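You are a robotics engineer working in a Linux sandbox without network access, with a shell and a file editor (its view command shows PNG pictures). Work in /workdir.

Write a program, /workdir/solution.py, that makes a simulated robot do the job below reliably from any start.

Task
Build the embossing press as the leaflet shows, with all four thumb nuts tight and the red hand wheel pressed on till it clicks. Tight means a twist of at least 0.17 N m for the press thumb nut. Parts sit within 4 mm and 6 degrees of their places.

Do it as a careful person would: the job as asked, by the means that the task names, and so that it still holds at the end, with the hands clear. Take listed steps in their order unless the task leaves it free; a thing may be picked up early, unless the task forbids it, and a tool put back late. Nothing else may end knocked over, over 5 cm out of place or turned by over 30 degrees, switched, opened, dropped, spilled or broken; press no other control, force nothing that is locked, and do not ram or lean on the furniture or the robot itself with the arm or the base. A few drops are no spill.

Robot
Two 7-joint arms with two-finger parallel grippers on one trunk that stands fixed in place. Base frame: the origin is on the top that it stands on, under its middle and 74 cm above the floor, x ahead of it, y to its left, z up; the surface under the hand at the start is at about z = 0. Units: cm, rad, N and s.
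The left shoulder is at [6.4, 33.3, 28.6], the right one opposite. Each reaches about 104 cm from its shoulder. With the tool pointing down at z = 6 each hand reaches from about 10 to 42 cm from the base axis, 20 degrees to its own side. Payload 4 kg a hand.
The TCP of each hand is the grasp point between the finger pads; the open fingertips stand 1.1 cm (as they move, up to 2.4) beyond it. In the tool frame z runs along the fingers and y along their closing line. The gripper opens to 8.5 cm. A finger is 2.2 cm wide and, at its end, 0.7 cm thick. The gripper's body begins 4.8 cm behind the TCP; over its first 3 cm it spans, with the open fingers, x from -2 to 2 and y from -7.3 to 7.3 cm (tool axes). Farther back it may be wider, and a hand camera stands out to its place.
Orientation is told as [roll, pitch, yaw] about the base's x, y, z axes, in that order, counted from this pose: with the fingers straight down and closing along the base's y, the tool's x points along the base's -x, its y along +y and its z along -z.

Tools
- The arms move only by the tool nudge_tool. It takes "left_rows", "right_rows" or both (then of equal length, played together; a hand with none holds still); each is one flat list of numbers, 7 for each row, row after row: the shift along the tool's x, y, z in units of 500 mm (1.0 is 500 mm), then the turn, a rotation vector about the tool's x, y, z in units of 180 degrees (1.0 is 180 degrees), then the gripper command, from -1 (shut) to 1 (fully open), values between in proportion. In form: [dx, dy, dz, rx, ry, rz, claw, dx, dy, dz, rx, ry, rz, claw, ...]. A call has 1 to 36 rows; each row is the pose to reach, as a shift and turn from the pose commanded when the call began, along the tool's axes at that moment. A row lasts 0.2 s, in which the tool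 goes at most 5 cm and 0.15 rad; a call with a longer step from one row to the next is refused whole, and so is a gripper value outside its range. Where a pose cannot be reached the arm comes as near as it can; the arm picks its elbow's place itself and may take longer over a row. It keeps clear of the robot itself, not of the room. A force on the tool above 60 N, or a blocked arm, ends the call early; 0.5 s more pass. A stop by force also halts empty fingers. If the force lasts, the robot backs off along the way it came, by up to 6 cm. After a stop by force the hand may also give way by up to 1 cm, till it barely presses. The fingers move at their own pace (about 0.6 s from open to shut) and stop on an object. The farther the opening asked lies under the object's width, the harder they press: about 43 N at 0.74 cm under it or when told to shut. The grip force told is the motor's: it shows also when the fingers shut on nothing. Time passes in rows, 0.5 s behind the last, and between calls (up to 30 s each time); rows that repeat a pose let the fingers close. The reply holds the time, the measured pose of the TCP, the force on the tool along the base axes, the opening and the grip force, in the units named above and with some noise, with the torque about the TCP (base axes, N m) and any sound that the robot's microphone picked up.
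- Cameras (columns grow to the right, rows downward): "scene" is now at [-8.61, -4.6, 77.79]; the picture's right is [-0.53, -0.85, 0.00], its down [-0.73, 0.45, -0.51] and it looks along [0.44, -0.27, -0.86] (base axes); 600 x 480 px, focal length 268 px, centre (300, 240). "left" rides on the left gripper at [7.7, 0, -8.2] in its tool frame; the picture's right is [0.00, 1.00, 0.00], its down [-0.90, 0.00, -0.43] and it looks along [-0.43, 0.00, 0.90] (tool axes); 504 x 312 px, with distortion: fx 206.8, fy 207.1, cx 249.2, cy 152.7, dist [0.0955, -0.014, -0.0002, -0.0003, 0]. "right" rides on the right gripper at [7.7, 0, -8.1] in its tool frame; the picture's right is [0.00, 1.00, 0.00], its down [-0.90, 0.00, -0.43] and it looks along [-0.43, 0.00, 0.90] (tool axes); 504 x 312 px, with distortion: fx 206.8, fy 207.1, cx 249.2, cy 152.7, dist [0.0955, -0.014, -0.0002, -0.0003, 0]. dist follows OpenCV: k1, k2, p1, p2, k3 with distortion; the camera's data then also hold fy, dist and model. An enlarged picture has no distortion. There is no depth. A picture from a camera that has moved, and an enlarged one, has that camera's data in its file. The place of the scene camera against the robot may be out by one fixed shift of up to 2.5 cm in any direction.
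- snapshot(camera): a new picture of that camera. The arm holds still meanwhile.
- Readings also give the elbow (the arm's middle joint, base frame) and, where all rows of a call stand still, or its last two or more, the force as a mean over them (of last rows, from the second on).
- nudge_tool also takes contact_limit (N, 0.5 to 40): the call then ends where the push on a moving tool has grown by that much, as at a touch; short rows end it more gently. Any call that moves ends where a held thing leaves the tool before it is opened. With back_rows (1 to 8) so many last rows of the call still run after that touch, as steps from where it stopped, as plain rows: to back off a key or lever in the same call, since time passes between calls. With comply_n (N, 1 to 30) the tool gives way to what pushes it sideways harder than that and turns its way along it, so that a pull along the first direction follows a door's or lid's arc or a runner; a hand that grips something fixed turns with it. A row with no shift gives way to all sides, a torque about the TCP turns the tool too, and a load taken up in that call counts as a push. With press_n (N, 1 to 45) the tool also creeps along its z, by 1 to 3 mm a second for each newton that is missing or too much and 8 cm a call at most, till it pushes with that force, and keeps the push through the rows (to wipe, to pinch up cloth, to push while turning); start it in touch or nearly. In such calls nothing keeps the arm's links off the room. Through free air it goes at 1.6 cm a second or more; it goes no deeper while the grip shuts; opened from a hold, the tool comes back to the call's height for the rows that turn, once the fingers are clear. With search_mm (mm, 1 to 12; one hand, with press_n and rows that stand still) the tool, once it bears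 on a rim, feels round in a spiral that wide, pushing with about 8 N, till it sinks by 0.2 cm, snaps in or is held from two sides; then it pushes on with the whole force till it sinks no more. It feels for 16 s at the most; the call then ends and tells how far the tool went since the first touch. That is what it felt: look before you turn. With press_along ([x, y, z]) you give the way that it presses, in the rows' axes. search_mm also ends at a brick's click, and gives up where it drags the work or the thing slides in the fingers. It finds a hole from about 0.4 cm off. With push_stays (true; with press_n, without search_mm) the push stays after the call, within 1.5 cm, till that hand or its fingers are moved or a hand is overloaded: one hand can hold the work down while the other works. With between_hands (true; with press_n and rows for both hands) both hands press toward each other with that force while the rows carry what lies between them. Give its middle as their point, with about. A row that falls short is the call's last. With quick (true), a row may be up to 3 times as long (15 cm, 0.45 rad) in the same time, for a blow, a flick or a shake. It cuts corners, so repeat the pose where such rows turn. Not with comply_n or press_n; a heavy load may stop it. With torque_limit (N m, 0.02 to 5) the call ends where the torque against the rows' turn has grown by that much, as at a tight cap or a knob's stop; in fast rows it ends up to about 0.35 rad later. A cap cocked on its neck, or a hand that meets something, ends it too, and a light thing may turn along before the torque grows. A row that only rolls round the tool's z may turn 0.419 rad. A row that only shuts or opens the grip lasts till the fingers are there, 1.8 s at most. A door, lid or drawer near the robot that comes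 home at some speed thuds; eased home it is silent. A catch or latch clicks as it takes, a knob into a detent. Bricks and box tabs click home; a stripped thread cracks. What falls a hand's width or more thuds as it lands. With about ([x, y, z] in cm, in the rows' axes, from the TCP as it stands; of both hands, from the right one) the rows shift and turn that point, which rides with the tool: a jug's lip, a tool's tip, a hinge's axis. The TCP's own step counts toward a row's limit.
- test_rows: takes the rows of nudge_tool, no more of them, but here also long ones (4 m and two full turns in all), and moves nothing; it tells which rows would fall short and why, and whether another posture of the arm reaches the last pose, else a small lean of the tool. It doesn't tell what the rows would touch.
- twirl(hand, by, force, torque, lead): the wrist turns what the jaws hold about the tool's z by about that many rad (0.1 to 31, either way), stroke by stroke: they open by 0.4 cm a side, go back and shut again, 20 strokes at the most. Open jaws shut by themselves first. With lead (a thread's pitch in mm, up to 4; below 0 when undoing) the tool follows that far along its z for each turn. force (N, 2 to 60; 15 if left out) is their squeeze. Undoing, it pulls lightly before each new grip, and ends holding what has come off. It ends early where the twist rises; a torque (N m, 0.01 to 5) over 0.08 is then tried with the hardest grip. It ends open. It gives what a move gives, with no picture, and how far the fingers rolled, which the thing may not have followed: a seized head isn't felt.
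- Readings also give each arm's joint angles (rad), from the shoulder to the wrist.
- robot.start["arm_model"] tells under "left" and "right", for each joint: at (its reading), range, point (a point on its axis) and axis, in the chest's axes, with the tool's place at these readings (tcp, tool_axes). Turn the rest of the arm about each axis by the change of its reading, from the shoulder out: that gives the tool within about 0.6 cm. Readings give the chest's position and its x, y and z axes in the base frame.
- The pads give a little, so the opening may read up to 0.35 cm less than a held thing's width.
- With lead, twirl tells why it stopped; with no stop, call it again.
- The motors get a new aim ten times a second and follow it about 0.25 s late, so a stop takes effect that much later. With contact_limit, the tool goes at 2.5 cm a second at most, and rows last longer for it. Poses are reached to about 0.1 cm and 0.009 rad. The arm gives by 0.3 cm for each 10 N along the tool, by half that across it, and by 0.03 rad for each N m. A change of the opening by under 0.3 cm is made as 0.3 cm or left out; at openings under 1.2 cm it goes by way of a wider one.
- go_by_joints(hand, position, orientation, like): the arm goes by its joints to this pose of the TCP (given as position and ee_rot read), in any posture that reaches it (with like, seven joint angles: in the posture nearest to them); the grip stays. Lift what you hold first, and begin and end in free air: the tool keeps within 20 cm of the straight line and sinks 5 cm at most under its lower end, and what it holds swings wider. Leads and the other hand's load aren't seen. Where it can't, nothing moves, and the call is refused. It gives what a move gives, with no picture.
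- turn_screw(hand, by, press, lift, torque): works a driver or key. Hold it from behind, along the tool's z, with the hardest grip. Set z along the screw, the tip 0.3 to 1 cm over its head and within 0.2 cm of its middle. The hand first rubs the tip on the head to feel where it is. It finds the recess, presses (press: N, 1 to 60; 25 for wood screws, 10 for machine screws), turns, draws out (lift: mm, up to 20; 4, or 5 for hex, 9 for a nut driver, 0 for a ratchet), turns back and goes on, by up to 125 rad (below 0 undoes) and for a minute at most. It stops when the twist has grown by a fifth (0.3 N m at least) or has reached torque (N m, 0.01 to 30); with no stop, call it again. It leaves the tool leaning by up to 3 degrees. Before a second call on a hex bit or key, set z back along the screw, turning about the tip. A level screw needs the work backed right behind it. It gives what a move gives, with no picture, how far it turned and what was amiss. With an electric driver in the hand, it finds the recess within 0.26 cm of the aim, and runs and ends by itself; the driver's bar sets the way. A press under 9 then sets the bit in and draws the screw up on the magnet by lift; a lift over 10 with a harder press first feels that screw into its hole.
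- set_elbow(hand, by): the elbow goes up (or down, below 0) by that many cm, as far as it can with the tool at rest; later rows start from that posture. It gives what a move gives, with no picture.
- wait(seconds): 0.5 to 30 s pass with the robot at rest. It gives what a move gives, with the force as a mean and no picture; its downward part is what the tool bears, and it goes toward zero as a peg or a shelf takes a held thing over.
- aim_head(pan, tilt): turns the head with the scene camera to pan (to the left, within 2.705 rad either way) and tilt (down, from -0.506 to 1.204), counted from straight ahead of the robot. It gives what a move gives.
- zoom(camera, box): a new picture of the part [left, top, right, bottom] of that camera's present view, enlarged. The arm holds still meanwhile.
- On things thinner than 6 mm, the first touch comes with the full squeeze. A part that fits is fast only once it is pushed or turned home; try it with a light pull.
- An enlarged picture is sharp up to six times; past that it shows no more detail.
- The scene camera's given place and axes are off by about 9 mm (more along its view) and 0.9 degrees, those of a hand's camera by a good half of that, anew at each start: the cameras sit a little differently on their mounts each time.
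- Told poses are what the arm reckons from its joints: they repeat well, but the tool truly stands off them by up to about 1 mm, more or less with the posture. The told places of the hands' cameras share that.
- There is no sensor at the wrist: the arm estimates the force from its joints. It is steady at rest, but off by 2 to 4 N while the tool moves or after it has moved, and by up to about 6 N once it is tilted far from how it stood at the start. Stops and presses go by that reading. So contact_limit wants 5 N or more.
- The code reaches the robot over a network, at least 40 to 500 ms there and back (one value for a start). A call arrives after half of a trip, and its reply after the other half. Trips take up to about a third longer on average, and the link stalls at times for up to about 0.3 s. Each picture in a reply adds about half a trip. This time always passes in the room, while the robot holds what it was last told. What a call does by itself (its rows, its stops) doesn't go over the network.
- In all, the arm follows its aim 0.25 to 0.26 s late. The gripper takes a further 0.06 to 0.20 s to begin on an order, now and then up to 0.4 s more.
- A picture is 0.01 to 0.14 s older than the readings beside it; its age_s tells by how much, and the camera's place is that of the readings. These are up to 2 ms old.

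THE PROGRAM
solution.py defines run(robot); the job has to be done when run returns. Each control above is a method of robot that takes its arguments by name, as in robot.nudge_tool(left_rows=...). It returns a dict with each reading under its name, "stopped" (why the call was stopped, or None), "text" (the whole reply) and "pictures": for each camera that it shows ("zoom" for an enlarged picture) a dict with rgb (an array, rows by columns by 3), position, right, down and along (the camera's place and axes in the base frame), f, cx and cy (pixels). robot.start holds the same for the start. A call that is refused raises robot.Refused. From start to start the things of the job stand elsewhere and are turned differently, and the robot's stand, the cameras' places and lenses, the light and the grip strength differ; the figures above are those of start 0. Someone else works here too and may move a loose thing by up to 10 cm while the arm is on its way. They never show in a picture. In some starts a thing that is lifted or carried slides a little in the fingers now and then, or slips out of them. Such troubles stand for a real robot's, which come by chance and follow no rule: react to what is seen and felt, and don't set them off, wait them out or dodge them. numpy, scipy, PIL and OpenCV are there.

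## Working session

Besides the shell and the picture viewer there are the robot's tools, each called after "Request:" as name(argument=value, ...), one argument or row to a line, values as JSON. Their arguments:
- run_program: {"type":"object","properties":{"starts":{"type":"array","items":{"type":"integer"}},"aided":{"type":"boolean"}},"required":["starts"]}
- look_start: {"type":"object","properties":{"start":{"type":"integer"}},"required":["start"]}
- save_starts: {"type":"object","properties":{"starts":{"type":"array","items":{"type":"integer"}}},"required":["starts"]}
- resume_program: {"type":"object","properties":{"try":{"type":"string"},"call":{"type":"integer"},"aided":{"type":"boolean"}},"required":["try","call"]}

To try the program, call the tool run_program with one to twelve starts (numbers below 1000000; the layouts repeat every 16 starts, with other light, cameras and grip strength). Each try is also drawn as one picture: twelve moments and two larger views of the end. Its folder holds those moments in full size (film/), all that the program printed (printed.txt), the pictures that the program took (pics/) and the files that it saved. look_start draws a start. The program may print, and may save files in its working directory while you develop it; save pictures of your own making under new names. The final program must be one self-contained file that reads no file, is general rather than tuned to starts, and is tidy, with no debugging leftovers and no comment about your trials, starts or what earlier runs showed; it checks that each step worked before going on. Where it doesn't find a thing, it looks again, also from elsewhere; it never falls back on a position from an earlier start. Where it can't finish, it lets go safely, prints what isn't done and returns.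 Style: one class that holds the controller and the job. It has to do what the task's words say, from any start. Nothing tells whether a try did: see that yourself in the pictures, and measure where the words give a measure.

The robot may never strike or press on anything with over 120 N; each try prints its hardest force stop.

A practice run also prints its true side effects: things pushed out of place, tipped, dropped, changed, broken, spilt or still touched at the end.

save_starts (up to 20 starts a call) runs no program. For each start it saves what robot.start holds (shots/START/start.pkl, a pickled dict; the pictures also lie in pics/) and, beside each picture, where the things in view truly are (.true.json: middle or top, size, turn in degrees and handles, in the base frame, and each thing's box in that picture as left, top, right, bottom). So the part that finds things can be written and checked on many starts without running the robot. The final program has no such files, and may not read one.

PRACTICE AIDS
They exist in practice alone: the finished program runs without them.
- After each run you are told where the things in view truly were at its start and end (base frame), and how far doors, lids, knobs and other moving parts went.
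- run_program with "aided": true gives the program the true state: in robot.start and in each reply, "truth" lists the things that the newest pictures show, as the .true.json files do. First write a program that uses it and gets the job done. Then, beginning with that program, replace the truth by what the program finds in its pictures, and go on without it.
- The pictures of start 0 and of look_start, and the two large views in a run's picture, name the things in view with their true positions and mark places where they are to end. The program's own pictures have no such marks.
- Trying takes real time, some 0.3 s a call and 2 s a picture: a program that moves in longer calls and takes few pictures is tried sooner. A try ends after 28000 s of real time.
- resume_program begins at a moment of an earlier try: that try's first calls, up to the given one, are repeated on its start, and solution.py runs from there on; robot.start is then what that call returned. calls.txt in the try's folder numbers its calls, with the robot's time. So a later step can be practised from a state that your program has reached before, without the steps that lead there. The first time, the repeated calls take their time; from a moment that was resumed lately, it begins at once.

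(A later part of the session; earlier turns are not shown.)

```bash
cd /workdir && ls && wc -l src/*.py dev/harness.py && cat mk.sh && cat src/a_geom.py src/b_parts.py
```

```text
dev
mk.sh
pics
runs
shots
solution.py
src
src_v1
start0
  185 src/a_geom.py
  120 src/b_parts.py
   98 src/c_kin.py
  274 src/d_vision.py
   70 src/e_steps.py
  534 src/f_job.py
   75 dev/harness.py
 1356 total
#!/bin/bash
# usage: mk.sh ['CONFIG python'] [experiment file]
cd /workdir
cat src/a_geom.py src/b_parts.py src/c_kin.py src/d_vision.py src/e_steps.py src/f_job.py dev/harness.py > solution.py
echo "CONFIG.update($1)" >> solution.py
[ -n "$2" ] && cat $2 >> solution.py
python3 -c "import solution"
import functools
import itertools
from types import SimpleNamespace as Record

import cv2
import numpy as np
from scipy.optimize import least_squares
from scipy.spatial import ConvexHull
from scipy.spatial.transform import Rotation

X, Y, Z = np.eye(3)


# ---------------------------------------------------------------- poses (4 x 4 matrices, cm)

def unit(v):
    return v / np.maximum(np.linalg.norm(v, axis=-1, keepdims=True), 1e-12)


def wrap(angle):
    return (angle + np.pi) % (2 * np.pi) - np.pi


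def pose(place=(0, 0, 0), axes=np.eye(3)):
    T = np.eye(4)
    T[:3, :3], T[:3, 3] = axes, place
    return T


def shift(x=0.0, y=0.0, z=0.0):
    return pose((x, y, z))


def turn(axis, angle):
    return pose(axes=cv2.Rodrigues(np.asarray(axis, float) * angle)[0])


def step(vector):
    """The pose for a shift and a rotation vector."""
    return pose(vector[:3], cv2.Rodrigues(np.array(vector[3:6], float))[0])


def vector_of(T):
    return np.r_[T[:3, 3], Rotation.from_matrix(T[:3, :3]).as_rotvec()]


def inv(T):
    return pose(-T[:3, :3].T @ T[:3, 3], T[:3, :3].T)


def apply(T, points):
    return np.asarray(points, float) @ T[:3, :3].T + T[:3, 3]


def flat(x, y, z, yaw):
    return shift(x, y, z) @ turn(Z, yaw)


def yaw_of(T):
    return np.arctan2(T[1, 0], T[0, 0])


def upright(T, height):
    """The pose without its tilt; the point at that height on its z axis stays."""
    return flat(*apply(T, height * Z) - height * Z, yaw_of(T))


def angle_between(a, b):
    return np.arccos(np.clip(unit(a) @ unit(b), -1, 1))


def between(a, b, pace, turn_pace=0.13):
    """Even steps from pose a to pose b."""
    v = vector_of(inv(a) @ b)
    n = int(np.ceil(max(np.linalg.norm(v[:3]) / pace, np.linalg.norm(v[3:]) / turn_pace, 1)))
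    return [a @ step(v * (k + 1) / n) for k in range(n)]


def apart(a, b):
    """The level distance between two places."""
    return np.linalg.norm(np.asarray(a)[..., :2] - np.asarray(b)[..., :2], axis=-1)


DOWN = turn(Y, np.pi)


# ---------------------------------------------------------------- shapes: unions of convex solids

def box(x, y, z):
    """Corners of a box; each side is a range, or a half width about zero."""
    sides = [s if np.ndim(s) else (-s, s) for s in (x, y, z)]
    return np.array(list(itertools.product(*sides)), float)


def ring(radius, z, x=0.0, y=0.0, n=24):
    a = np.arange(n) * 2 * np.pi / n
    return np.c_[x + radius * np.cos(a), y + radius * np.sin(a), np.full(n, z)]


def drum(radius, z0, z1, x=0.0, y=0.0, top=None, n=24):
    return np.r_[ring(radius, z0, x, y, n), ring(top or radius, z1, x, y, n)]


def axle(radius, x0, x1):
    return drum(radius, x0, x1)[:, [2, 0, 1]]


def slab(x, y, z0, z1, corner):
    """A plate with rounded corners."""
    return np.vstack([drum(corner, z0, z1, sx * (x - corner), sy * (y - corner), n=16)
                      for sx in (-1, 1) for sy in (-1, 1)])


def padded(points, margin):
    return (points[:, None] + margin * np.r_[np.eye(3), -np.eye(3)]).reshape(-1, 3)


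def edge_samples(a, b, spacing):
    n = max(1, int(round(np.linalg.norm(b - a) / spacing)))
    return a + np.outer((np.arange(n) + 0.5) / n, b - a), np.tile((b - a) / n, (n, 1))


def depth_in(solids, points):
    """How deep points lie in the union of the solids (below zero: outside)."""
    return np.max([-(points @ s.planes[:, :3].T + s.planes[:, 3]).max(axis=-1) for s in solids], axis=0)


def make_shape(bodies, marks=(), spacing=0.25):
    """Convex bodies and outlines drawn on level faces -> solids, and points along all edges."""
    solids, rows = [], []
    for corners in bodies:
        hull = ConvexHull(corners)
        corners_used = corners[hull.vertices]
        middle = corners_used.mean(axis=0)
        solids.append(Record(corners=corners_used, planes=np.unique(hull.equations.round(6), axis=0), middle=middle,
                             radius=np.linalg.norm(corners_used - middle, axis=1).max(),
                             low=hull.min_bound, high=hull.max_bound))
        for i, neighbours in enumerate(hull.neighbors):
            for k, j in enumerate(neighbours):
                n1, n2 = hull.equations[i, :3], hull.equations[j, :3]
                if i < j and n1 @ n2 < 0.99999:
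                    p, t = edge_samples(*corners[np.delete(hull.simplices[i], k)], spacing)
                    rows.append(np.c_[p, t, np.tile(np.r_[n1, n2, n1 @ n2 > 0.85], (len(p), 1))])
    rows = np.vstack(rows)
    p, t, n1 = rows[:, :3], unit(rows[:, 3:6]), rows[:, 6:9]
    around = (np.arange(12) + 0.5) * np.pi / 6
    probes = p + 0.01 * (np.cos(around)[:, None, None] * n1 + np.sin(around)[:, None, None] * np.cross(t, n1))
    filled = (depth_in(solids, probes) > 0).sum(axis=0)
    rows = rows[(filled < 11) & ((filled != 6) | (rows[:, 12] > 0))]
    for outline in marks:
        for a, b in zip(outline, np.roll(outline, 1, axis=0)):
            p, t = edge_samples(a, b, spacing)
            rows = np.r_[rows, np.c_[p, t, np.tile(np.r_[Z, Z, 0], (len(p), 1))]]
    return Record(solids=solids, points=rows[:, :3], along=rows[:, 3:6], n1=rows[:, 6:9], n2=rows[:, 9:12],
                  smooth=rows[:, 12] > 0, corners=np.vstack([s.corners for s in solids]))


def moved_solid(s, T):
    corners, normals = apply(T, s.corners), s.planes[:, :3] @ T[:3, :3].T
    return Record(corners=corners, planes=np.c_[normals, s.planes[:, 3] - normals @ T[:3, 3]], radius=s.radius,
                  middle=apply(T, s.middle), low=corners.min(axis=0), high=corners.max(axis=0))


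def joined(pieces):
    """One shape from several, each given with its pose."""
    places = {key: np.vstack([apply(T, getattr(s, key)) for s, T in pieces]) for key in ("points", "corners")}
    ways = {key: np.vstack([getattr(s, key) @ T[:3, :3].T for s, T in pieces]) for key in ("along", "n1", "n2")}
    return Record(solids=[moved_solid(solid, T) for s, T in pieces for solid in s.solids],
                  smooth=np.concatenate([s.smooth for s, T in pieces]), **places, **ways)


def hidden(shape, T, eye, points):
    """Which points the shape at pose T hides from the eye."""
    eye, points = apply(inv(T), eye), apply(inv(T), points)
    length = np.linalg.norm(points - eye, axis=1)
    rays = (points - eye) / length[:, None]
    out = np.zeros(len(points), bool)
    for s in shape.solids:
        near = np.flatnonzero(~out & (np.linalg.norm(np.cross(rays, s.middle - eye), axis=1) < s.radius))
        slope = rays[near] @ s.planes[:, :3].T
        t = -(s.planes[:, :3] @ eye + s.planes[:, 3] + 0.012) / np.where(np.abs(slope) < 1e-9, 1e-9, slope)
        enter = np.where(slope < -1e-9, t, 0).max(axis=1)
        leave = np.where(slope >= -1e-9, t, np.inf).min(axis=1)
        out[near] = (enter > 0) & (enter < np.minimum(leave, length[near]))
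    return out


# ---------------------------------------------------------------- the kit
# The press frame has its origin under the middle of the base, the label toward -y and the wheel toward +x.

SIDES = (-1, 1)
RODS = [(sx * 4.1, sy * 2.6) for sy in SIDES for sx in SIDES]
ROD_TOP = 12.6
PRESS_HEIGHT = 13.2
LABEL = np.array([[-3.53, -5.6, 1.4], [3.53, -5.6, 1.4], [3.53, -6.74, 1.4], [-3.53, -6.74, 1.4]])


def span(side, near, far):
    return sorted((side * near, side * far))


def base_shape():
    ear = [(3.29, 4.75), (2.85, 4.75), (2.85, 5.05), (3.05, 5.25), (3.29, 5.25)]
    bodies = [box(7.17, 6.97, (0, 1.3))] + [box(3.29, span(s, 4.34, 5.28), (1.4, 4.75)) for s in SIDES]
    for x, y in RODS:
        bodies += [drum(0.275, 1.4, 10.6, x, y, n=12), drum(0.3, 10.6, 12.25, x, y, n=12),
                   drum(0.3, 12.25, ROD_TOP, x, y, top=0.2, n=12),
                   np.array([[np.sign(x) * u, np.sign(y) * v, z] for u, z in ear for v in (4.34, 5.28)])]
    return make_shape(bodies, [LABEL])


def frame_shape():
    post = [(0.625, 0), (3.6, 0), (3.6, 8.8), (0.82, 8.8), (0.625, 8.6)]
    posts = [np.array([[x, s * y, z] for x in (-0.7, 0.7) for y, z in post]) for s in SIDES]
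    return make_shape(posts + [box(0.7, 0.625, (0, 1.3))], [ring(0.325, 8.8, 0, s * 2.6, 12) for s in SIDES])


def roller_shape(*extra):
    return make_shape([axle(1.5, -3.23, 3.23), axle(0.6, -5.12, -3.23), axle(0.6, 3.23, 5.12), *extra])


def bed_shape():
    ends = [[(7.5, 0.6), (7.5, 1), (-3.3, 1), (-3.42, 0.88), (-3.42, 0.6)],
            [(-7.5, 0.6), (-7.5, 1), (-6.8, 1), (-6.68, 0.88), (-6.68, 0.6)]]
    return make_shape([box(2.8, 7.5, (0, 0.6))] + [box(span(s, 2.45, 2.8), (-6.68, -3.42), (0.6, 0.72)) for s in SIDES]
                      + [np.array([[x, y, z] for x in (-2.8, 2.8) for y, z in end]) for end in ends])


def block_shape():
    return make_shape([box(0.74, 0.6, (0, 2.2))] + [box(span(s, 0.74, 1.05), 1.1, (1.1, 2.2)) for s in SIDES],
                      spacing=0.12)


def kind(shape, colour, core, rest=0.6, repeats=2, roll=None, sure=0.85):
    """core: points inside the coloured part; rest: height of the origin in the tray;
    repeats: how often it looks the same in one turn about z (0: round); roll: an axis it is round about."""
    return Record(shape=shape, colour=colour, core=np.array(core, float), rest=rest, repeats=repeats, roll=roll,
                  sure=sure)


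def grid(x, y, z):
    return list(itertools.product(x, y, z))


KINDS = {
    "base": kind(base_shape(), "dark", grid((-6, -2, 2, 6), (-3, 0, 3), [1.3]) + grid((-6, 6), (-6, 6), [1.3]), 0.0, 1),
    "frame": kind(frame_shape(), "teal", grid([0], (-3.2, -1.4, 1.4, 3.2), (1, 4, 7))),
    "steel roller": kind(roller_shape(), "light", grid((-2.5, 0, 2.5), (-0.5, 0.5), [0]), 2.4, roll=0),
    "bed": kind(bed_shape(), "light", grid((-2, 0, 2), (-6, -2, 2, 6), [0.5]), 1.4, 1),
    "die": kind(make_shape([box(2.4, 1.6, (0, 0.4))], spacing=0.15), "brass",
                grid((-2, -0.7, 0.7, 2), (-1.3, 0, 1.3), [0.3]), 1.4),
    "drive roller": kind(roller_shape(axle(0.45, 5.12, 7.32)), "black", grid((-2.5, 0, 2.5), (-0.8, 0, 0.8), [0]),
                         2.4, 1, roll=0),
    "block": kind(block_shape(), "orange", grid((-0.5, 0.5), (-0.3, 0.3), (0.8, 1.9))),
    "top plate": kind(make_shape([slab(5.2, 3.7, 0, 0.8, 0.6), box(0.48, 2.32, (0.8, 2.95))],
                                 [ring(0.33, 0.8, x, y, 12) for x, y in RODS]),
                      "teal", grid((-4.4, -2.6, 2.6, 4.4), (-1.6, 0, 1.6), [0.7]) + grid((-2, 2), (-3.2, 3.2), [0.7])),
    "nut": kind(make_shape([drum(1.155, 0.4, 1.4, n=32), drum(0.7, 0, 0.4)], [ring(0.328, 1.4, n=24)], spacing=0.12),
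                "brass", ring(0.75, 1.2, n=8), repeats=0, roll=2, sure=0.75),
    "wheel": kind(make_shape([drum(2.5, 0.7, 1.8, n=42), drum(1.14, 1.8, 2.2, n=32), drum(0.9, 0, 0.7)], spacing=0.2),
                  "red", ring(1.9, 1.6, n=12), repeats=0, roll=2, sure=0.55),
}


# ---------------------------------------------------------------- the hand, in its tool frame

OPEN = 8.5


def tip_length(width):
    """How far the fingertips stand beyond the TCP; they swing forward as they shut."""
    return np.sqrt(5.71 ** 2 - (width / 2 - 0.49) ** 2) - 3.25


@functools.cache
def hand_shape(width):
    y, tip = width / 2, tip_length(width)
    elbow = -8.6 + 0.3 * (OPEN - width)
    bodies = [np.r_[box(1.5, 2.1, (-5.0, -4.8)), box(1.5, 4.1, (-10, -7.5))], drum(3.8, -17, -10, n=12),
              drum(4.7, -34, -17, n=12), box((-5.6, -3), 2.0, (-12, -8.2)), box((6.3, 9.8), 1.4, (-11.6, -8.3)),
              box((3.5, 7), 0.6, (-12.6, -10.2)), box((3, 8.3), 4.6, (-17.2, -13.4))]
    for s in SIDES:
        bodies += [box(1.1, span(s, y, y + 0.7), (tip - 3.75, tip)),
                   box(1.1, span(s, y + 0.7, y + 1.35), (tip - 3.75, tip - 0.6)),
                   np.r_[box(1.5, span(s, y + 0.1, y + 1.5), (tip - 5, tip - 3.75)),
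                         box(1.5, span(s, y + 2, y + 3.2), (tip - 5.4, tip - 4.5))],
                   np.r_[box(1.8, span(s, y + 0.15, y + 1.35), (tip - 5.4, tip - 5.2)),
                         box(1.95, span(s, 0.6, 1.95), (-8.2, -7.4))],
                   np.r_[box(1.4, span(s, y + 2, y + 3.2), (tip - 5.4, tip - 5.2)),
                         box(1.5, span(s, 5.6, 7.0), (elbow - 0.6, elbow + 0.4))]]
    return make_shape(bodies, spacing=0.5)


def clearance(a, A, b, B):
    """Roughly the least gap between shape a at pose A and shape b at pose B."""
    least = 5.0
    for one, other, T in ((a, b, inv(B) @ A), (b, a, inv(A) @ B)):
        points = apply(T, np.r_[one.points, one.corners])
        for s in other.solids:
            near = points[((points > s.low - least) & (points < s.high + least)).all(axis=1)]
            if len(near):
                least = min(least, max(0.0, -depth_in([s], near).max()))
            if least == 0:
                return least
    return least
```

```bash
cd /workdir && cat src/c_kin.py src/d_vision.py
```

```text
# ---------------------------------------------------------------- arm kinematics

def arm_from(model, chest):
    """The joint screws of one arm in the base frame."""
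    axes = unit(np.array(model["axis"], float) @ chest[:3, :3].T)
    tool_axes = Rotation.from_matrix(np.array(model["tool_axes"], float).T).as_matrix()
    points = apply(chest, model["point"])
    return Record(at=np.array(model["at"]), limits=np.array(model["range"]), axes=axes, points=points,
                  cross=np.array([np.cross(np.eye(3), a) for a in axes]), tool=chest @ pose(model["tcp"], tool_axes),
                  foot=points[0])


def forward(arm, q):
    """Tool poses, joint points and joint axes for rows of joint angles."""
    T = np.tile(np.eye(4), (len(q), 1, 1))
    points, axes = np.empty((2, len(q), 7, 3))
    for j, K in enumerate(arm.cross):
        points[:, j] = T[:, :3, :3] @ arm.points[j] + T[:, :3, 3]
        axes[:, j] = T[:, :3, :3] @ arm.axes[j]
        a = (q[:, j] - arm.at[j])[:, None, None]
        joint = np.tile(np.eye(4), (len(q), 1, 1))
        joint[:, :3, :3] += np.sin(a) * K + (1 - np.cos(a)) * (K @ K)
        joint[:, :3, 3] = arm.points[j] - joint[:, :3, :3] @ arm.points[j]
        T = T @ joint
    return T @ arm.tool, points, axes


def solve_joints(arm, goals, q, rounds):
    """Brings rows of joint angles to their goals with the third joint kept; also tells which arrived."""
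    q = q.copy()
    for _ in range(rounds):
        T, points, axes = forward(arm, q)
        error = np.c_[(goals[:, :3, 3] - T[:, :3, 3]) / 30,
                      Rotation.from_matrix(goals[:, :3, :3] @ T[:, :3, :3].transpose(0, 2, 1)).as_rotvec()]
        size = np.linalg.norm(error, axis=1)
        if size.max() < 1e-3:
            break
        J = np.concatenate([np.cross(axes, T[:, None, :3, 3] - points) / 30, axes], axis=2)
        J[:, 2] = 0
        damping = (1e-4 + 0.05 * size ** 2)[:, None, None] * np.eye(6)
        q += (J @ np.linalg.solve(J.transpose(0, 2, 1) @ J + damping, error[..., None]))[..., 0].clip(-0.5, 0.5)
    return wrap(q), size < 3e-3


def postures(arm, paths):
    """For each path of tool poses: the cost of the best elbow-up posture along it, and its first joint angles."""
    paths = np.asarray(paths)
    swivels = np.array([0.0, -0.35, 0.35, -0.8, 0.8])
    goals = np.repeat(paths, len(swivels), axis=0)
    q = np.zeros((len(goals), 7)) + [0, 0.4, 0, 1.6, 0, 1.15, 0]
    q[:, 2] = np.tile(swivels, len(paths))
    wrist = goals[:, 0, :3, 3] - 31 * goals[:, 0, :3, 2] - arm.foot
    T, points, axes = forward(arm, q)
    now = points[:, 5] - arm.foot
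    q[:, 0] = wrap(np.arctan2(wrist[:, 1], wrist[:, 0]) - np.arctan2(now[:, 1], now[:, 0])) * np.sign(arm.axes[0, 2])
    T, points, axes = forward(arm, q)
    q[:, 6] = np.arctan2((np.cross(T[:, :3, 0], goals[:, 0, :3, 0]) * axes[:, 6]).sum(axis=1),
                         (T[:, :3, 0] * goals[:, 0, :3, 0]).sum(axis=1))
    cost = 0.3 * np.abs(q[:, 2])
    worst = np.full(len(q), np.inf)
    for k in range(paths.shape[1]):
        before = q
        q, arrived = solve_joints(arm, goals[:, k], q, 14)
        if k == 0:
            first = q
        else:
            arrived &= np.abs(q - before).max(axis=1) < 2.0
        room = np.minimum(q - arm.limits[:, 0], arm.limits[:, 1] - q)
        room[:, 3] = np.minimum(2.5 * (arm.limits[3, 1] - q[:, 3]), 0.7 * (q[:, 3] - 0.2))
        room[:, 5] = np.minimum(2 * room[:, 5], q[:, 5] + 0.4)
        worst = np.minimum(worst, np.where(arrived, room.min(axis=1), -1))
    cost = np.where(worst > 0.1, cost + 3 * np.maximum(0.7 - worst, 0) ** 2 / 0.36, np.inf).reshape(len(paths), -1)
    best = cost.argmin(axis=1)
    return cost.min(axis=1), first.reshape(len(paths), -1, 7)[np.arange(len(paths)), best]


def leeway(arm, q, poses):
    """How far the joints keep from their limits while the tool goes through close-lying poses."""
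    q, least = np.array([q]), np.inf
    for T in poses:
        reached, arrived = solve_joints(arm, T[None], q, 8)
        q = q + wrap(reached - q)
        room = np.minimum(q - arm.limits[:, 0], arm.limits[:, 1] - q)[0, [1, 3, 5, 6]].min()
        least = min(least, room if arrived[0] else -1)
    return least


def routes(start, goal, n=25):
    """Straight ways between two tool poses: turning either way round, directly or by way of pointing straight down."""
    shares = np.linspace(0, 1, n)
    yaws = [np.arctan2(-T[0, 1], T[1, 1]) for T in (start, goal)]
    leans = [vector_of(inv(turn(Z, yaw) @ DOWN) @ T)[3:] for yaw, T in zip(yaws, (start, goal))]
    swing = wrap(yaws[1] - yaws[0])
    for part, angle in itertools.product((1.0, 0.3), (swing, swing - 2 * np.pi * np.sign(swing))):
        yield np.array([pose(start[:3, 3] + s * (goal - start)[:3, 3]) @ turn(Z, yaws[0] + s * angle) @ DOWN
                        @ turn(leans[0] * ramp(s, part, 0) + leans[1] * ramp(s, 1 - part, 1), 1) for s in shares])


# ---------------------------------------------------------------- vision: colours, edges and model fitting

BINS = 8


def ramp(x, zero, one):
    return np.clip((x - zero) / (one - zero), 0, 1)


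def log_colour(rgb):
    """Redness, yellowness and brightness."""
    r, g, b = np.moveaxis(np.log(cv2.GaussianBlur(rgb.astype(np.float32), (0, 0), 0.8) + 8), -1, 0)
    return np.stack([r - g, g - b, g], axis=-1)


def wood_colour(rgb):
    """The colour of the wooden top in a wide picture; it serves as the white balance."""
    c = log_colour(rgb).reshape(-1, 3)
    c = c[c[:, 2] > np.median(c[:, 2]) - 0.4]
    warmth = c[:, 0] + c[:, 1]
    return np.median(c[warmth > np.median(warmth)], axis=0)


def colour_maps(rgb, wood):
    u, v, light = np.moveaxis(log_colour(rgb) - wood + (0.15, 0.21, 0), -1, 0)
    grey = ramp(np.hypot(u, v), 0.19, 0.12)
    glare = ramp(rgb[..., :2].min(axis=-1).astype(float), 235, 248) * ramp(v, 0.0, 0.1)
    return {"teal": ramp(u, -0.12, -0.25),
            "orange": ramp(u, 0.26, 0.35) * ramp(v, 0.08, 0.16) * ramp(v - u, 0.12, 0.02),
            "red": ramp(u, 0.22, 0.38) * ramp(v, 0.14, 0.06),
            "brass": np.maximum(ramp(v, 0.33, 0.48) * ramp(v - u, 0.15, 0.3), glare),
            "light": grey * ramp(light, -0.55, -0.25),
            "dark": grey * ramp(light, 0.05, -0.2) * ramp(v, 0.04, 0.0),
            "black": grey * ramp(light, -0.4, -0.7),
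            "wood": ramp(np.hypot(u - 0.16, v - 0.23), 0.19, 0.12)}


def camera_pose(picture):
    axes = Rotation.from_matrix(np.c_[picture["right"], picture["down"], picture["along"]]).as_matrix()
    return pose(picture["position"], axes)


def make_view(picture, lens, wood, screens=()):
    """A picture made ready for fitting. lens corrects the camera's told pose; screens are (shape, pose) in front."""
    rgb, told = np.asarray(picture["rgb"]), camera_pose(picture)
    tone = 16 * np.sqrt(cv2.GaussianBlur(rgb.astype(np.float32), (0, 0), 0.8) + 10)
    return Record(rgb=rgb, tone=tone, told=told, camera=told @ lens, f=picture["f"], screens=list(screens),
                  centre=np.array([picture["cx"], picture["cy"]]) - 0.5, size=np.array(rgb.shape[1::-1]),
                  colours=colour_maps(rgb, wood), edges={})


def project(view, points):
    p = apply(inv(view.camera), points)
    return p[..., :2] / np.maximum(p[..., 2:], 0.5) * view.f + view.centre


def ground_points(view, pixels, z):
    rays = np.c_[(pixels - view.centre) / view.f, np.ones(len(pixels))] @ view.camera[:3, :3].T
    return view.camera[:3, 3] + rays * (z - view.camera[2, 3]) / np.minimum(rays[:, 2:], -1e-3)


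def inside(view, pixels, margin=2):
    return ((pixels > margin) & (pixels < view.size - 1 - margin)).all(axis=-1)


def sample(image, pixels, *layer):
    x, y = (np.clip(pixels[..., k] + 0.5, 0, image.shape[-1 - k] - 1).astype(int) for k in (0, 1))
    return image[(*layer, y, x)]


def edge_maps(view, blur):
    """Edge strength by direction, spread over about blur pixels."""
    blur = int(np.clip(round(blur), 0, 12))
    if "fine" not in view.edges:
        gx, gy = (cv2.Sobel(view.tone, cv2.CV_32F, *d, scale=0.125) for d in ((1, 0), (0, 1)))
        xx, yy, xy = (gx * gx).sum(axis=2), (gy * gy).sum(axis=2), (gx * gy).sum(axis=2)
        size, doubled = np.maximum(np.sqrt(xx + yy) - 1.0, 0), np.arctan2(-2 * xy, yy - xx)
        view.edges["fine"] = [size / (size + 5) * np.maximum(np.cos(doubled - 2 * np.pi * k / BINS), 0) ** 2
                              for k in range(BINS)]
    if blur not in view.edges:
        disc = cv2.getStructuringElement(cv2.MORPH_ELLIPSE, (2 * (blur // 2) + 1,) * 2)
        maps = np.array([cv2.GaussianBlur(cv2.dilate(m, disc), (0, 0), 0.5 + blur / 2) for m in view.edges["fine"]])
        view.edges[blur] = maps - 0.5 * maps.mean(axis=0)
    return view.edges[blur]


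def facing(shape, index, eye):
    """Which edge points face an eye given in the shape's frame (one eye, or rows of them)."""
    a, b = (eye @ n[index].T > (n[index] * shape.points[index]).sum(axis=1) for n in (shape.n1, shape.n2))
    return np.where(shape.smooth[index], a != b, a | b)


def in_sight(view, points, blockers):
    seen = inside(view, project(view, points))
    for shape, T in [*blockers, *view.screens]:
        seen[seen] = ~hidden(shape, T, view.camera[:3, 3], points[seen])
    return seen


def visible_edges(view, shape, T, blockers):
    index = np.flatnonzero(facing(shape, slice(None), apply(inv(T), view.camera[:3, 3])))
    return index[in_sight(view, apply(T, shape.points[index]), [(shape, T), *blockers])]


def pose_scores(view, part, poses, index, core, blur):
    """How well the part, at each of the poses, explains the edges and colours of the view."""
    shape, maps, out = part.shape, edge_maps(view, blur), []
    points = np.r_[shape.points[index], shape.points[index] + shape.along[index], core].astype(np.float32)
    n = len(index)
    for chunk in np.array_split(inv(view.camera) @ poses, 1 + len(poses) * len(points) // 400000):
        p = points @ chunk[:, :3, :3].transpose(0, 2, 1).astype(np.float32) + chunk[:, None, :3, 3].astype(np.float32)
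        pixels = p[..., :2] / np.maximum(p[..., 2:], 0.5) * np.float32(view.f) + view.centre.astype(np.float32)
        run = pixels[:, n:2 * n] - pixels[:, :n]
        eyes = -np.einsum("nij,ni->nj", chunk[:, :3, :3], chunk[:, :3, 3])
        weight = np.hypot(run[..., 0], run[..., 1]) * facing(shape, index, eyes)
        direction = np.rint(np.arctan2(run[..., 1], run[..., 0]) * (BINS / np.pi)).astype(int) % BINS
        edge = sample(maps, pixels[:, :n], direction) * inside(view, pixels[:, :n])
        colour = sample(view.colours[part.colour], pixels[:, 2 * n:]).mean(axis=1) if len(core) else 1.0
        out.append((weight * edge).sum(axis=1) / (weight.sum(axis=1) + 1e-6) * (0.15 + 0.85 * colour))
    return np.concatenate(out)


def stepped(T, about, vectors):
    """The poses that T takes after steps (rows of shift and rotation) in the frame about."""
    steps = np.tile(np.eye(4), (len(vectors), 1, 1))
    steps[:, :3, :3], steps[:, :3, 3] = Rotation.from_rotvec(vectors[:, 3:]).as_matrix(), vectors[:, :3]
    return about @ steps @ inv(about) @ T


def search_pose(views, part, T, about, spread, blockers):
    """Coarse search near T by rounds of sampling; gives the best step, in units of spread."""
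    random = np.random.default_rng(0)
    radius = np.linalg.norm(apply(inv(about) @ T, part.shape.corners), axis=1).max()
    reach = max(spread[:2].max(), 0.6 * radius * spread[3:].max())
    prepared = []
    for view in views:
        index = random.permutation(visible_edges(view, part.shape, T, blockers))[:250]
        core = part.core[in_sight(view, apply(T, part.core), blockers)]
        prepared.append((view, index, core, reach * view.f / np.linalg.norm(view.camera[:3, 3] - T[:3, 3])))
    best, scale = np.zeros((1, 6)), 1.0
    while scale == 1 or scale * max(p[3] for p in prepared) > 0.7:
        tries = np.r_[best, best[random.integers(len(best), size=900)] + scale * random.normal(size=(900, 6))]
        poses = stepped(T, about, tries * spread)
        score = sum(pose_scores(view, part, poses, index, core, 0.5 * scale * pixels)
                    for view, index, core, pixels in prepared)
        best = tries[np.argsort(-score * np.exp(-0.006 * (tries ** 2).sum(axis=1)))[:30]]
        scale *= 0.4
    return best[0]


def match_edges(view, shape, T, index, reach):
    """For edge points of a shape: their picture normals, how far along them an edge lies, its strength, a weight."""
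    pixels = project(view, apply(T, shape.points[index]))
    run = project(view, apply(T, shape.points[index] + shape.along[index])) - pixels
    tangent = unit(run)
    normal = tangent[:, ::-1] * (1, -1)
    steps = np.arange(-int(reach) - 3, int(reach) + 4)
    profile = 0
    for side in (-1.5, 0, 1.5):
        at = (pixels[:, None] + steps[:, None] * normal[:, None] + side * tangent[:, None]).astype(np.float32)
        profile = profile + cv2.remap(view.tone, at[..., 0], at[..., 1], cv2.INTER_LINEAR,
                                      borderMode=cv2.BORDER_REPLICATE)
    slope = np.linalg.norm(profile[:, 2:] - profile[:, :-2], axis=2) / 6
    before, middle, after, steps = slope[:, :-2], slope[:, 1:-1], slope[:, 2:], steps[2:-2]
    merit = np.sqrt(middle) * (middle >= before) * (middle > after) * np.exp(-0.5 * (steps / (0.6 * reach)) ** 2)
    pick = np.arange(len(index)), merit.argmax(axis=1)
    a, b, c = before[pick], middle[pick], after[pick]
    offset = steps[pick[1]] + np.clip(0.5 * (a - c) / np.minimum(a - 2 * b + c, -1e-6), -0.5, 0.5)
    return normal, offset, ramp(b, 1.0, 6.0) * (merit[pick] > 0), np.minimum(np.linalg.norm(run, axis=1), 8)


def fit_pose(views, part, T, spread, about=None, blockers=(), search=True):
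    """Fits the part's pose, expected within spread (three shifts, three turns in the frame about) of T."""
    shape, start = part.shape, T
    spread = np.maximum(np.array(spread, float), 1e-5)
    about = pose(apply(T, part.core.mean(axis=0))) if about is None else about
    x = search_pose(views, part, T, about, spread, blockers) if search else np.zeros(6)
    for round_, reach in enumerate((5, 4, 3, 2.5, 2, 2)):
        poses = stepped(start, about, np.r_[[x], x + 0.01 * np.eye(6)] * spread)
        T = poses[0]
        if round_ % 3 == 0:
            edges = [visible_edges(view, shape, T, blockers) for view in views]
        rows = []
        for view, index in zip(views, edges):
            if len(index):
                normal, *found = match_edges(view, shape, T, index, reach)
                pixels = np.array([project(view, apply(P, shape.points[index])) for P in poses])
                rows.append(np.column_stack([((pixels[1:] - pixels[0]) * normal).sum(axis=2).T / 0.01, *found]))
        if not rows:
            return Record(pose=start, support=0.0, colour=0.0, score=0.0, length=0.0, step=np.zeros(6))
        rows = np.vstack(rows)
        J, (offset, strength, length) = rows[:, :6], rows[:, 6:].T
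        dx = np.zeros(6)
        for _ in range(5):
            weight = strength * length / 25 / (1 + ((offset - J @ dx) / (0.35 * reach)) ** 2) ** 1.5
            dx = np.linalg.solve((J.T * weight) @ J + np.eye(6), (J.T * weight) @ offset - x)
        x = x + dx
    T = stepped(start, about, x[None] * spread)[0]
    support = (length * strength * np.exp(-0.5 * ((offset - J @ dx) / 1.5) ** 2)).sum() / length.sum()
    core = apply(T, part.core)
    colours = np.concatenate([sample(view.colours[part.colour], project(view, core[in_sight(view, core, blockers)]))
                              for view in views])
    colour = colours.mean() if len(colours) else 0.5
    return Record(pose=T, support=support, colour=colour, score=support * (0.15 + 0.85 * colour),
                  length=length.sum(), step=x * spread)


def spot(view, part, rest, area, count):
    """The likeliest places of a part anywhere in the view. rest is its pose on the origin; area tests places."""
    random = np.random.default_rng(0)
    middle = apply(rest, part.core.mean(axis=0))
    radius = np.linalg.norm(apply(rest, part.shape.corners) - middle, axis=1).max()
    pitch = np.clip(0.13 * radius, 0.3, 0.9)
    pixels_per_cm = view.f / (view.camera[2, 3] - middle[2])
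    stride = max(1.0, pitch * pixels_per_cm)
    pixels = np.stack(np.meshgrid(*(np.arange(0, n - 1, stride) for n in view.size)), axis=-1).reshape(-1, 2)
    near_colour = cv2.GaussianBlur(view.colours[part.colour].astype(np.float32), (0, 0), 0.3 * radius * pixels_per_cm)
    places = ground_points(view, pixels[sample(near_colour, pixels) > 0.2], middle[2])
    places = places[area(places)]
    places = places[in_sight(view, places, [])]
    upright = rest[2, 2] > 0.99 or rest[2, 2] < -0.99
    whole = 2 * np.pi / (part.repeats if upright and part.repeats else 1)
    yaws = [0.0] if upright and not part.repeats else np.arange(0, whole, 1.3 * pitch / radius)
    if not len(places):
        return []
    poses = np.tile([turn(Z, yaw) @ shift(*-middle) @ rest for yaw in yaws], (len(places), 1, 1))
    poses[:, :3, 3] += np.repeat(places, len(yaws), axis=0)
    core = part.core @ poses[:, :3, :3].transpose(0, 2, 1) + poses[:, None, :3, 3]
    poses = poses[sample(view.colours[part.colour], project(view, core)).mean(axis=1) > 0.55]
    if not len(poses):
        return []
    outline = np.unique(np.concatenate([visible_edges(view, part.shape, T, []) for T in random.choice(poses, 6)]))
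    outline = random.permutation(outline)
    for points, keep in ((60, 3000), (300, 400)):
        poses = poses[np.argsort(-pose_scores(view, part, poses, outline[:points], part.core, stride))[:keep]]
    found = []
    while len(poses) and len(found) < count:
        found.append(fit_pose([view], part, poses[0], (pitch, pitch, 0, 0, 0, pitch / radius * (len(yaws) > 1))))
        turned = (poses[:, :3, :2] * poses[0, :3, :2]).sum(axis=1).min(axis=1) < 0.8
        poses = poses[turned | (apart(poses[:, :3, 3], poses[0, :3, 3]) > min(radius, 3.0))]
    return sorted(found, key=lambda fit: -fit.score)


def label_contrast(view, T):
    """How much brighter the label's place is than the same place at the other end of a base at T."""
    front = np.array(grid(np.linspace(-3, 3, 7), (-5.85, -6.5), [1.4]))
    total = 0.0
    for sign in SIDES:
        points = apply(T, front * (1, sign, 1))
        points = points[in_sight(view, points, [(KINDS["base"].shape, T)])]
        light = [sample(view.tone[..., 1], project(view, p)) for p in (points, apply(T, KINDS["base"].core))]
        total += sign * (light[0] / np.median(light[1]) - 1).sum()
    return total


def calibrate(sightings):
    """The correction of the hand camera's told pose, from rounds of (told pose, base pose as the camera saw it)."""
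    marks = np.r_[grid((-7, 7), (-7, 7), [1.4]), [(x, y, ROD_TOP) for x, y in RODS]]

    def bearings(T):
        p = apply(T, marks)
        return (p[:, :2] / p[:, 2:]).ravel()

    def errors(x):
        misses = [bearings(inv(told @ step(x[:6])) @ flat(*place[:2], 0, place[2])) - bearings(seen)
                  for place, views in zip(x[6:].reshape(-1, 3), sightings) for told, seen in views]
        return np.r_[np.concatenate(misses) / 0.002, x[:3] / 0.6, x[3:6] / 0.02]

    first = [told @ seen for told, seen in (views[0] for views in sightings)]
    guess = np.r_[np.zeros(6), np.ravel([(*T[:2, 3], yaw_of(T)) for T in first])]
    x = least_squares(errors, guess, loss="soft_l1", x_scale="jac").x
    return step(x[:6]), flat(*x[-3:-1], 0, x[-1]), np.median(np.abs(errors(x))) * 0.002
```

```bash
cd /workdir && cat src/e_steps.py && cat dev/harness.py
```

```text
# ---------------------------------------------------------------- how each part is held and where it goes

QUARTER = np.pi / 2
ALL_ROUND = np.arange(12) * np.pi / 6


def grip(width, level, tips, yaws, places=((0, 0),), tilts=(0.0,), play=1.2):
    """Tool poses in the part's frame. The pads close across width at the height level, the fingertips reach down
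    to tips, and the jaws come with play to spare."""
    poses = []
    for place, yaw, tilt in itertools.product(places, yaws, tilts):
        axes = (turn(Z, yaw) @ turn(Y, tilt) @ DOWN)[:3, :3]
        bite = (level - tips - 1.1 * abs(np.sin(tilt))) / np.cos(tilt)
        poses.append(pose((*place, level) + axes[:, 2] * (bite - tip_length(width)), axes))
    return Record(width=width, opening=min(OPEN, width + play), poses=poses)


ALONG_X, ALONG_Y, LEANS = (-QUARTER, QUARTER), (0, np.pi), (0, -0.2, 0.2, -0.4, 0.4)
GRIPS = {
    "wall ends": grip(6.6, 3.5, 2.0, ALONG_X, [(0, -4.9), (0, 4.9)], (*LEANS, -0.6, 0.6), play=2),
    "wall faces": grip(0.94, 3.2, 1.7, ALONG_Y, [(0, -4.81), (0, 4.81)], (0, -0.12, 0.12), play=1.6),
    "frame": grip(7.2, 7.7, 6.6, ALONG_Y, tilts=LEANS),
    "steel roller": grip(3.0, 0, -0.9, ALONG_Y, tilts=LEANS[:3]),
    "bed": grip(5.6, 0.5, 0.1, ALONG_X, [(0, 6.9)], LEANS[:3], play=0.9),
    "die": grip(4.8, 0.25, 0.1, ALONG_X, [(0, -0.35), (0, 0.35)], play=0.9),
    "drive roller": grip(3.0, 0, -0.9, ALONG_Y, tilts=LEANS[:3]),
    "block": grip(2.1, 1.7, 1.15, ALONG_X, tilts=LEANS[:3]),
    "top plate": grip(0.98, 2.1, 1.05, ALONG_X, tilts=(*LEANS, -0.6, 0.6), play=1.6),
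    "nut": grip(2.35, 0.9, 0.35, ALL_ROUND),
    "wheel": grip(5.2, 1.25, 0.12, ALL_ROUND, tilts=(np.pi / 4,)),
}


def seat(name, T, entry):
    """A part's place in the press. It goes in along its own -z and first meets the press entry cm before home."""
    return Record(name=name, pose=T, entry=entry)


SEATS = [*(seat("frame", shift(s * 4.1, 0, 1.4), 11.2) for s in SIDES),
         seat("steel roller", shift(z=3.3), 7.5),
         seat("bed", shift(z=4.8), 0.5),
         seat("die", shift(0, -5.05, 5.4), 0.4),
         seat("drive roller", shift(z=7.3), 3.5),
         *(seat("block", shift(s * 4.1, 0, 7.85), 2.35) for s in SIDES),
         seat("top plate", shift(z=10.2), 2.4),
         *(seat("nut", shift(*RODS[k], 10.95), 1.65) for k in (0, 3, 1, 2)),
         seat("wheel", shift(5.7, 0, 7.3) @ turn(Y, QUARTER), 1.75)]
NEEDED = {name: max(1, sum(s.name == name for s in SEATS)) for name in KINDS}


def twins(name, T):
    """The poses in which a part looks the same as at T."""
    repeats = KINDS[name].repeats or 12
    return [T @ turn(Z, 2 * np.pi * k / repeats) for k in range(repeats)]


def middle_of(thing):
    return apply(thing.pose, KINDS[thing.name].core.mean(axis=0))


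def corners_of(thing):
    return apply(thing.pose, KINDS[thing.name].shape.corners)


def covers(a, b):
    """Whether the middle of thing b lies within the outline of thing a."""
    corners, p = KINDS[a.name].shape.corners, apply(inv(a.pose), middle_of(b))
    return np.all((p > corners.min(axis=0) - (1, 1, 9)) & (p < corners.max(axis=0) + (1, 1, 9)))


# ================= development harness (not part of the final program)
import pickle, time, os, traceback
CONFIG = dict()
def short(t):
    for a, b in (("the force on the tool changed by as much as was asked", "CONTACT"), ("; the commanded pose now lies on the row's line, as far along as the tool got", ""), ("; the commanded pose is now the measured one", ""), ("stopped in ", ""), (" (left hand)", ""), (" (right hand)", "")): t = t.replace(a, b)
    return t
def _fmt(x):
    if isinstance(x, str): return short(x)
    if isinstance(x, np.ndarray): return np.array2string(x.astype(float), precision=3, suppress_small=True, separator=' ', max_line_width=200)
    if isinstance(x, (float, np.floating)): return f'{x:.3f}'
    return str(x)
class Spy:
    def __init__(s, robot): s.r = robot; s.n = 0; s.start = robot.start; s.Refused = robot.Refused; s.t = 0; s.truth = {}; s.pics = []
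    def __getattr__(s, name):
        f = getattr(s.r, name)
        def g(**k):
            try: r = f(**k)
            except s.Refused as e:
                s.n += 1; print('   REFUSED', s.n, name, str(e)[:300]); raise
            s.n += 1
            if 'time' in r: s.t = r['time']
            extra = [l for l in r['text'].split('\n') if l.strip() and not l.startswith(('left_', 'right_', 'chest', 'head', 'time', 'left joints', 'right joints'))]
            if name not in ('zoom', 'snapshot') and (extra or r['stopped']): print('   #', s.n, name, '|', short(' / '.join(extra) or r['stopped'])[:CONFIG.get('textlen', 330)])
            if name == 'zoom': s.pics.append(r['pictures']['zoom'])
            return r
        return g
_fit = fit_pose
_drawn = {}
def fit_pose(views, part, T, spread, about=None, blockers=(), search=True):
    f = _fit(views, part, T, spread, about, blockers, search)
    v = views[0]; name = next((k for k, p in KINDS.items() if p is part), 'press')
    _drawn.setdefault('views', {}).setdefault(SPY.n, (v, []))[1].append((name, part.shape, f, list(blockers)))
    return f
def _flush():
    for n, (v, fits) in _drawn.pop('views', {}).items():
        im = cv2.resize(v.rgb[..., ::-1], None, fx=2, fy=2, interpolation=cv2.INTER_CUBIC)
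        im = (255 * (im / 255.) ** 0.8).astype(np.uint8)
        best = {}
        for name, sh, f, bl in fits:
            key = (name, *np.round(f.pose[:2, 3] / 3)) if len(fits) > 6 else name
            if key not in best or f.score >= best[key][2].score - 0.03: best[key] = (name, sh, f, bl)
        for j, (name, sh, f, bl) in enumerate(best.values()):
            if len(fits) > 6 and f.score < 0.4: continue
            i = visible_edges(v, sh, f.pose, bl)
            for u in (project(v, apply(f.pose, sh.points[i])) + 0.5) * 2 - 0.5: cv2.circle(im, tuple((u * 16).round().astype(int)), 12, (255, 0, 255) if name != 'press' else (0, 255, 0), -1, cv2.LINE_AA, 4)
            u = project(v, f.pose[:3, 3]) * 2
            cv2.putText(im, f'{name} {f.score:.2f}', (3, 14 + 14 * j) if len(fits) <= 6 else tuple(u.astype(int)), 0, 0.5, (0, 255, 255), 1)
        cv2.imwrite(f'fit_{n:04d}.jpg', im, [1, 85])
class Dev(PressBuilder):
    def trace(s, *a): print(f'{s.robot.n:4d} {s.robot.t:6.1f}', *[_fmt(x) for x in a], flush=True)
    def look(s, *a, **k):
        _flush(); v = super().look(*a, **k)
        if CONFIG.get('keep'):
            pickle.dump(dict(picture=s.robot.pics[-1], lens=s.lens, wood=s.wood, tool=v.tool, w=float(s.reading('grip_width')), things=s.things, held=s.held, press=s.press), open(f'view_{s.robot.n:04d}.pkl', 'wb'))
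        s.robot.pics.clear()
        return v
    def checkpoint(s, tag):
        d = {k: v for k, v in s.__dict__.items() if k not in ('robot', 'state')}; d['todo'] = len(s.todo)
        pickle.dump(d, open(f'state_{s.robot.n:04d}.pkl', 'wb')); s.trace('=== checkpoint', tag, f'cpu {time.process_time():.0f}')
def run(robot):
    global SPY
    SPY = Spy(robot)
    if CONFIG.get('resume'):
        b = Dev.__new__(Dev); b.__dict__.update(pickle.load(open(CONFIG['resume'], 'rb'))); b.robot, b.state = SPY, robot.start
        b.heard = []; b.todo = list(SEATS)[len(SEATS) - b.todo:]; SPY.n = int(CONFIG['resume'][-8:-4])
    else: b = Dev(SPY)
    try: (globals().get('experiment') or Dev.build)(b)
    except Exception:
        traceback.print_exc(file=__import__('sys').stdout)
        if CONFIG.get('after'):
            b.checkpoint('trouble'); p = b.tool()[:3, 3] * (1, 1, 0); b.held = None; b.opening[b.hand] = OPEN; b.rise(20)
            b.look_at(p, 35, 22); b.order('wait', seconds=0.5); print([(t['name'], t.get('centre'), t.get('yaw'), t.get('tilt')) for t in b.state.get('truth', [])])
    finally: _flush(); b.checkpoint('end')
```

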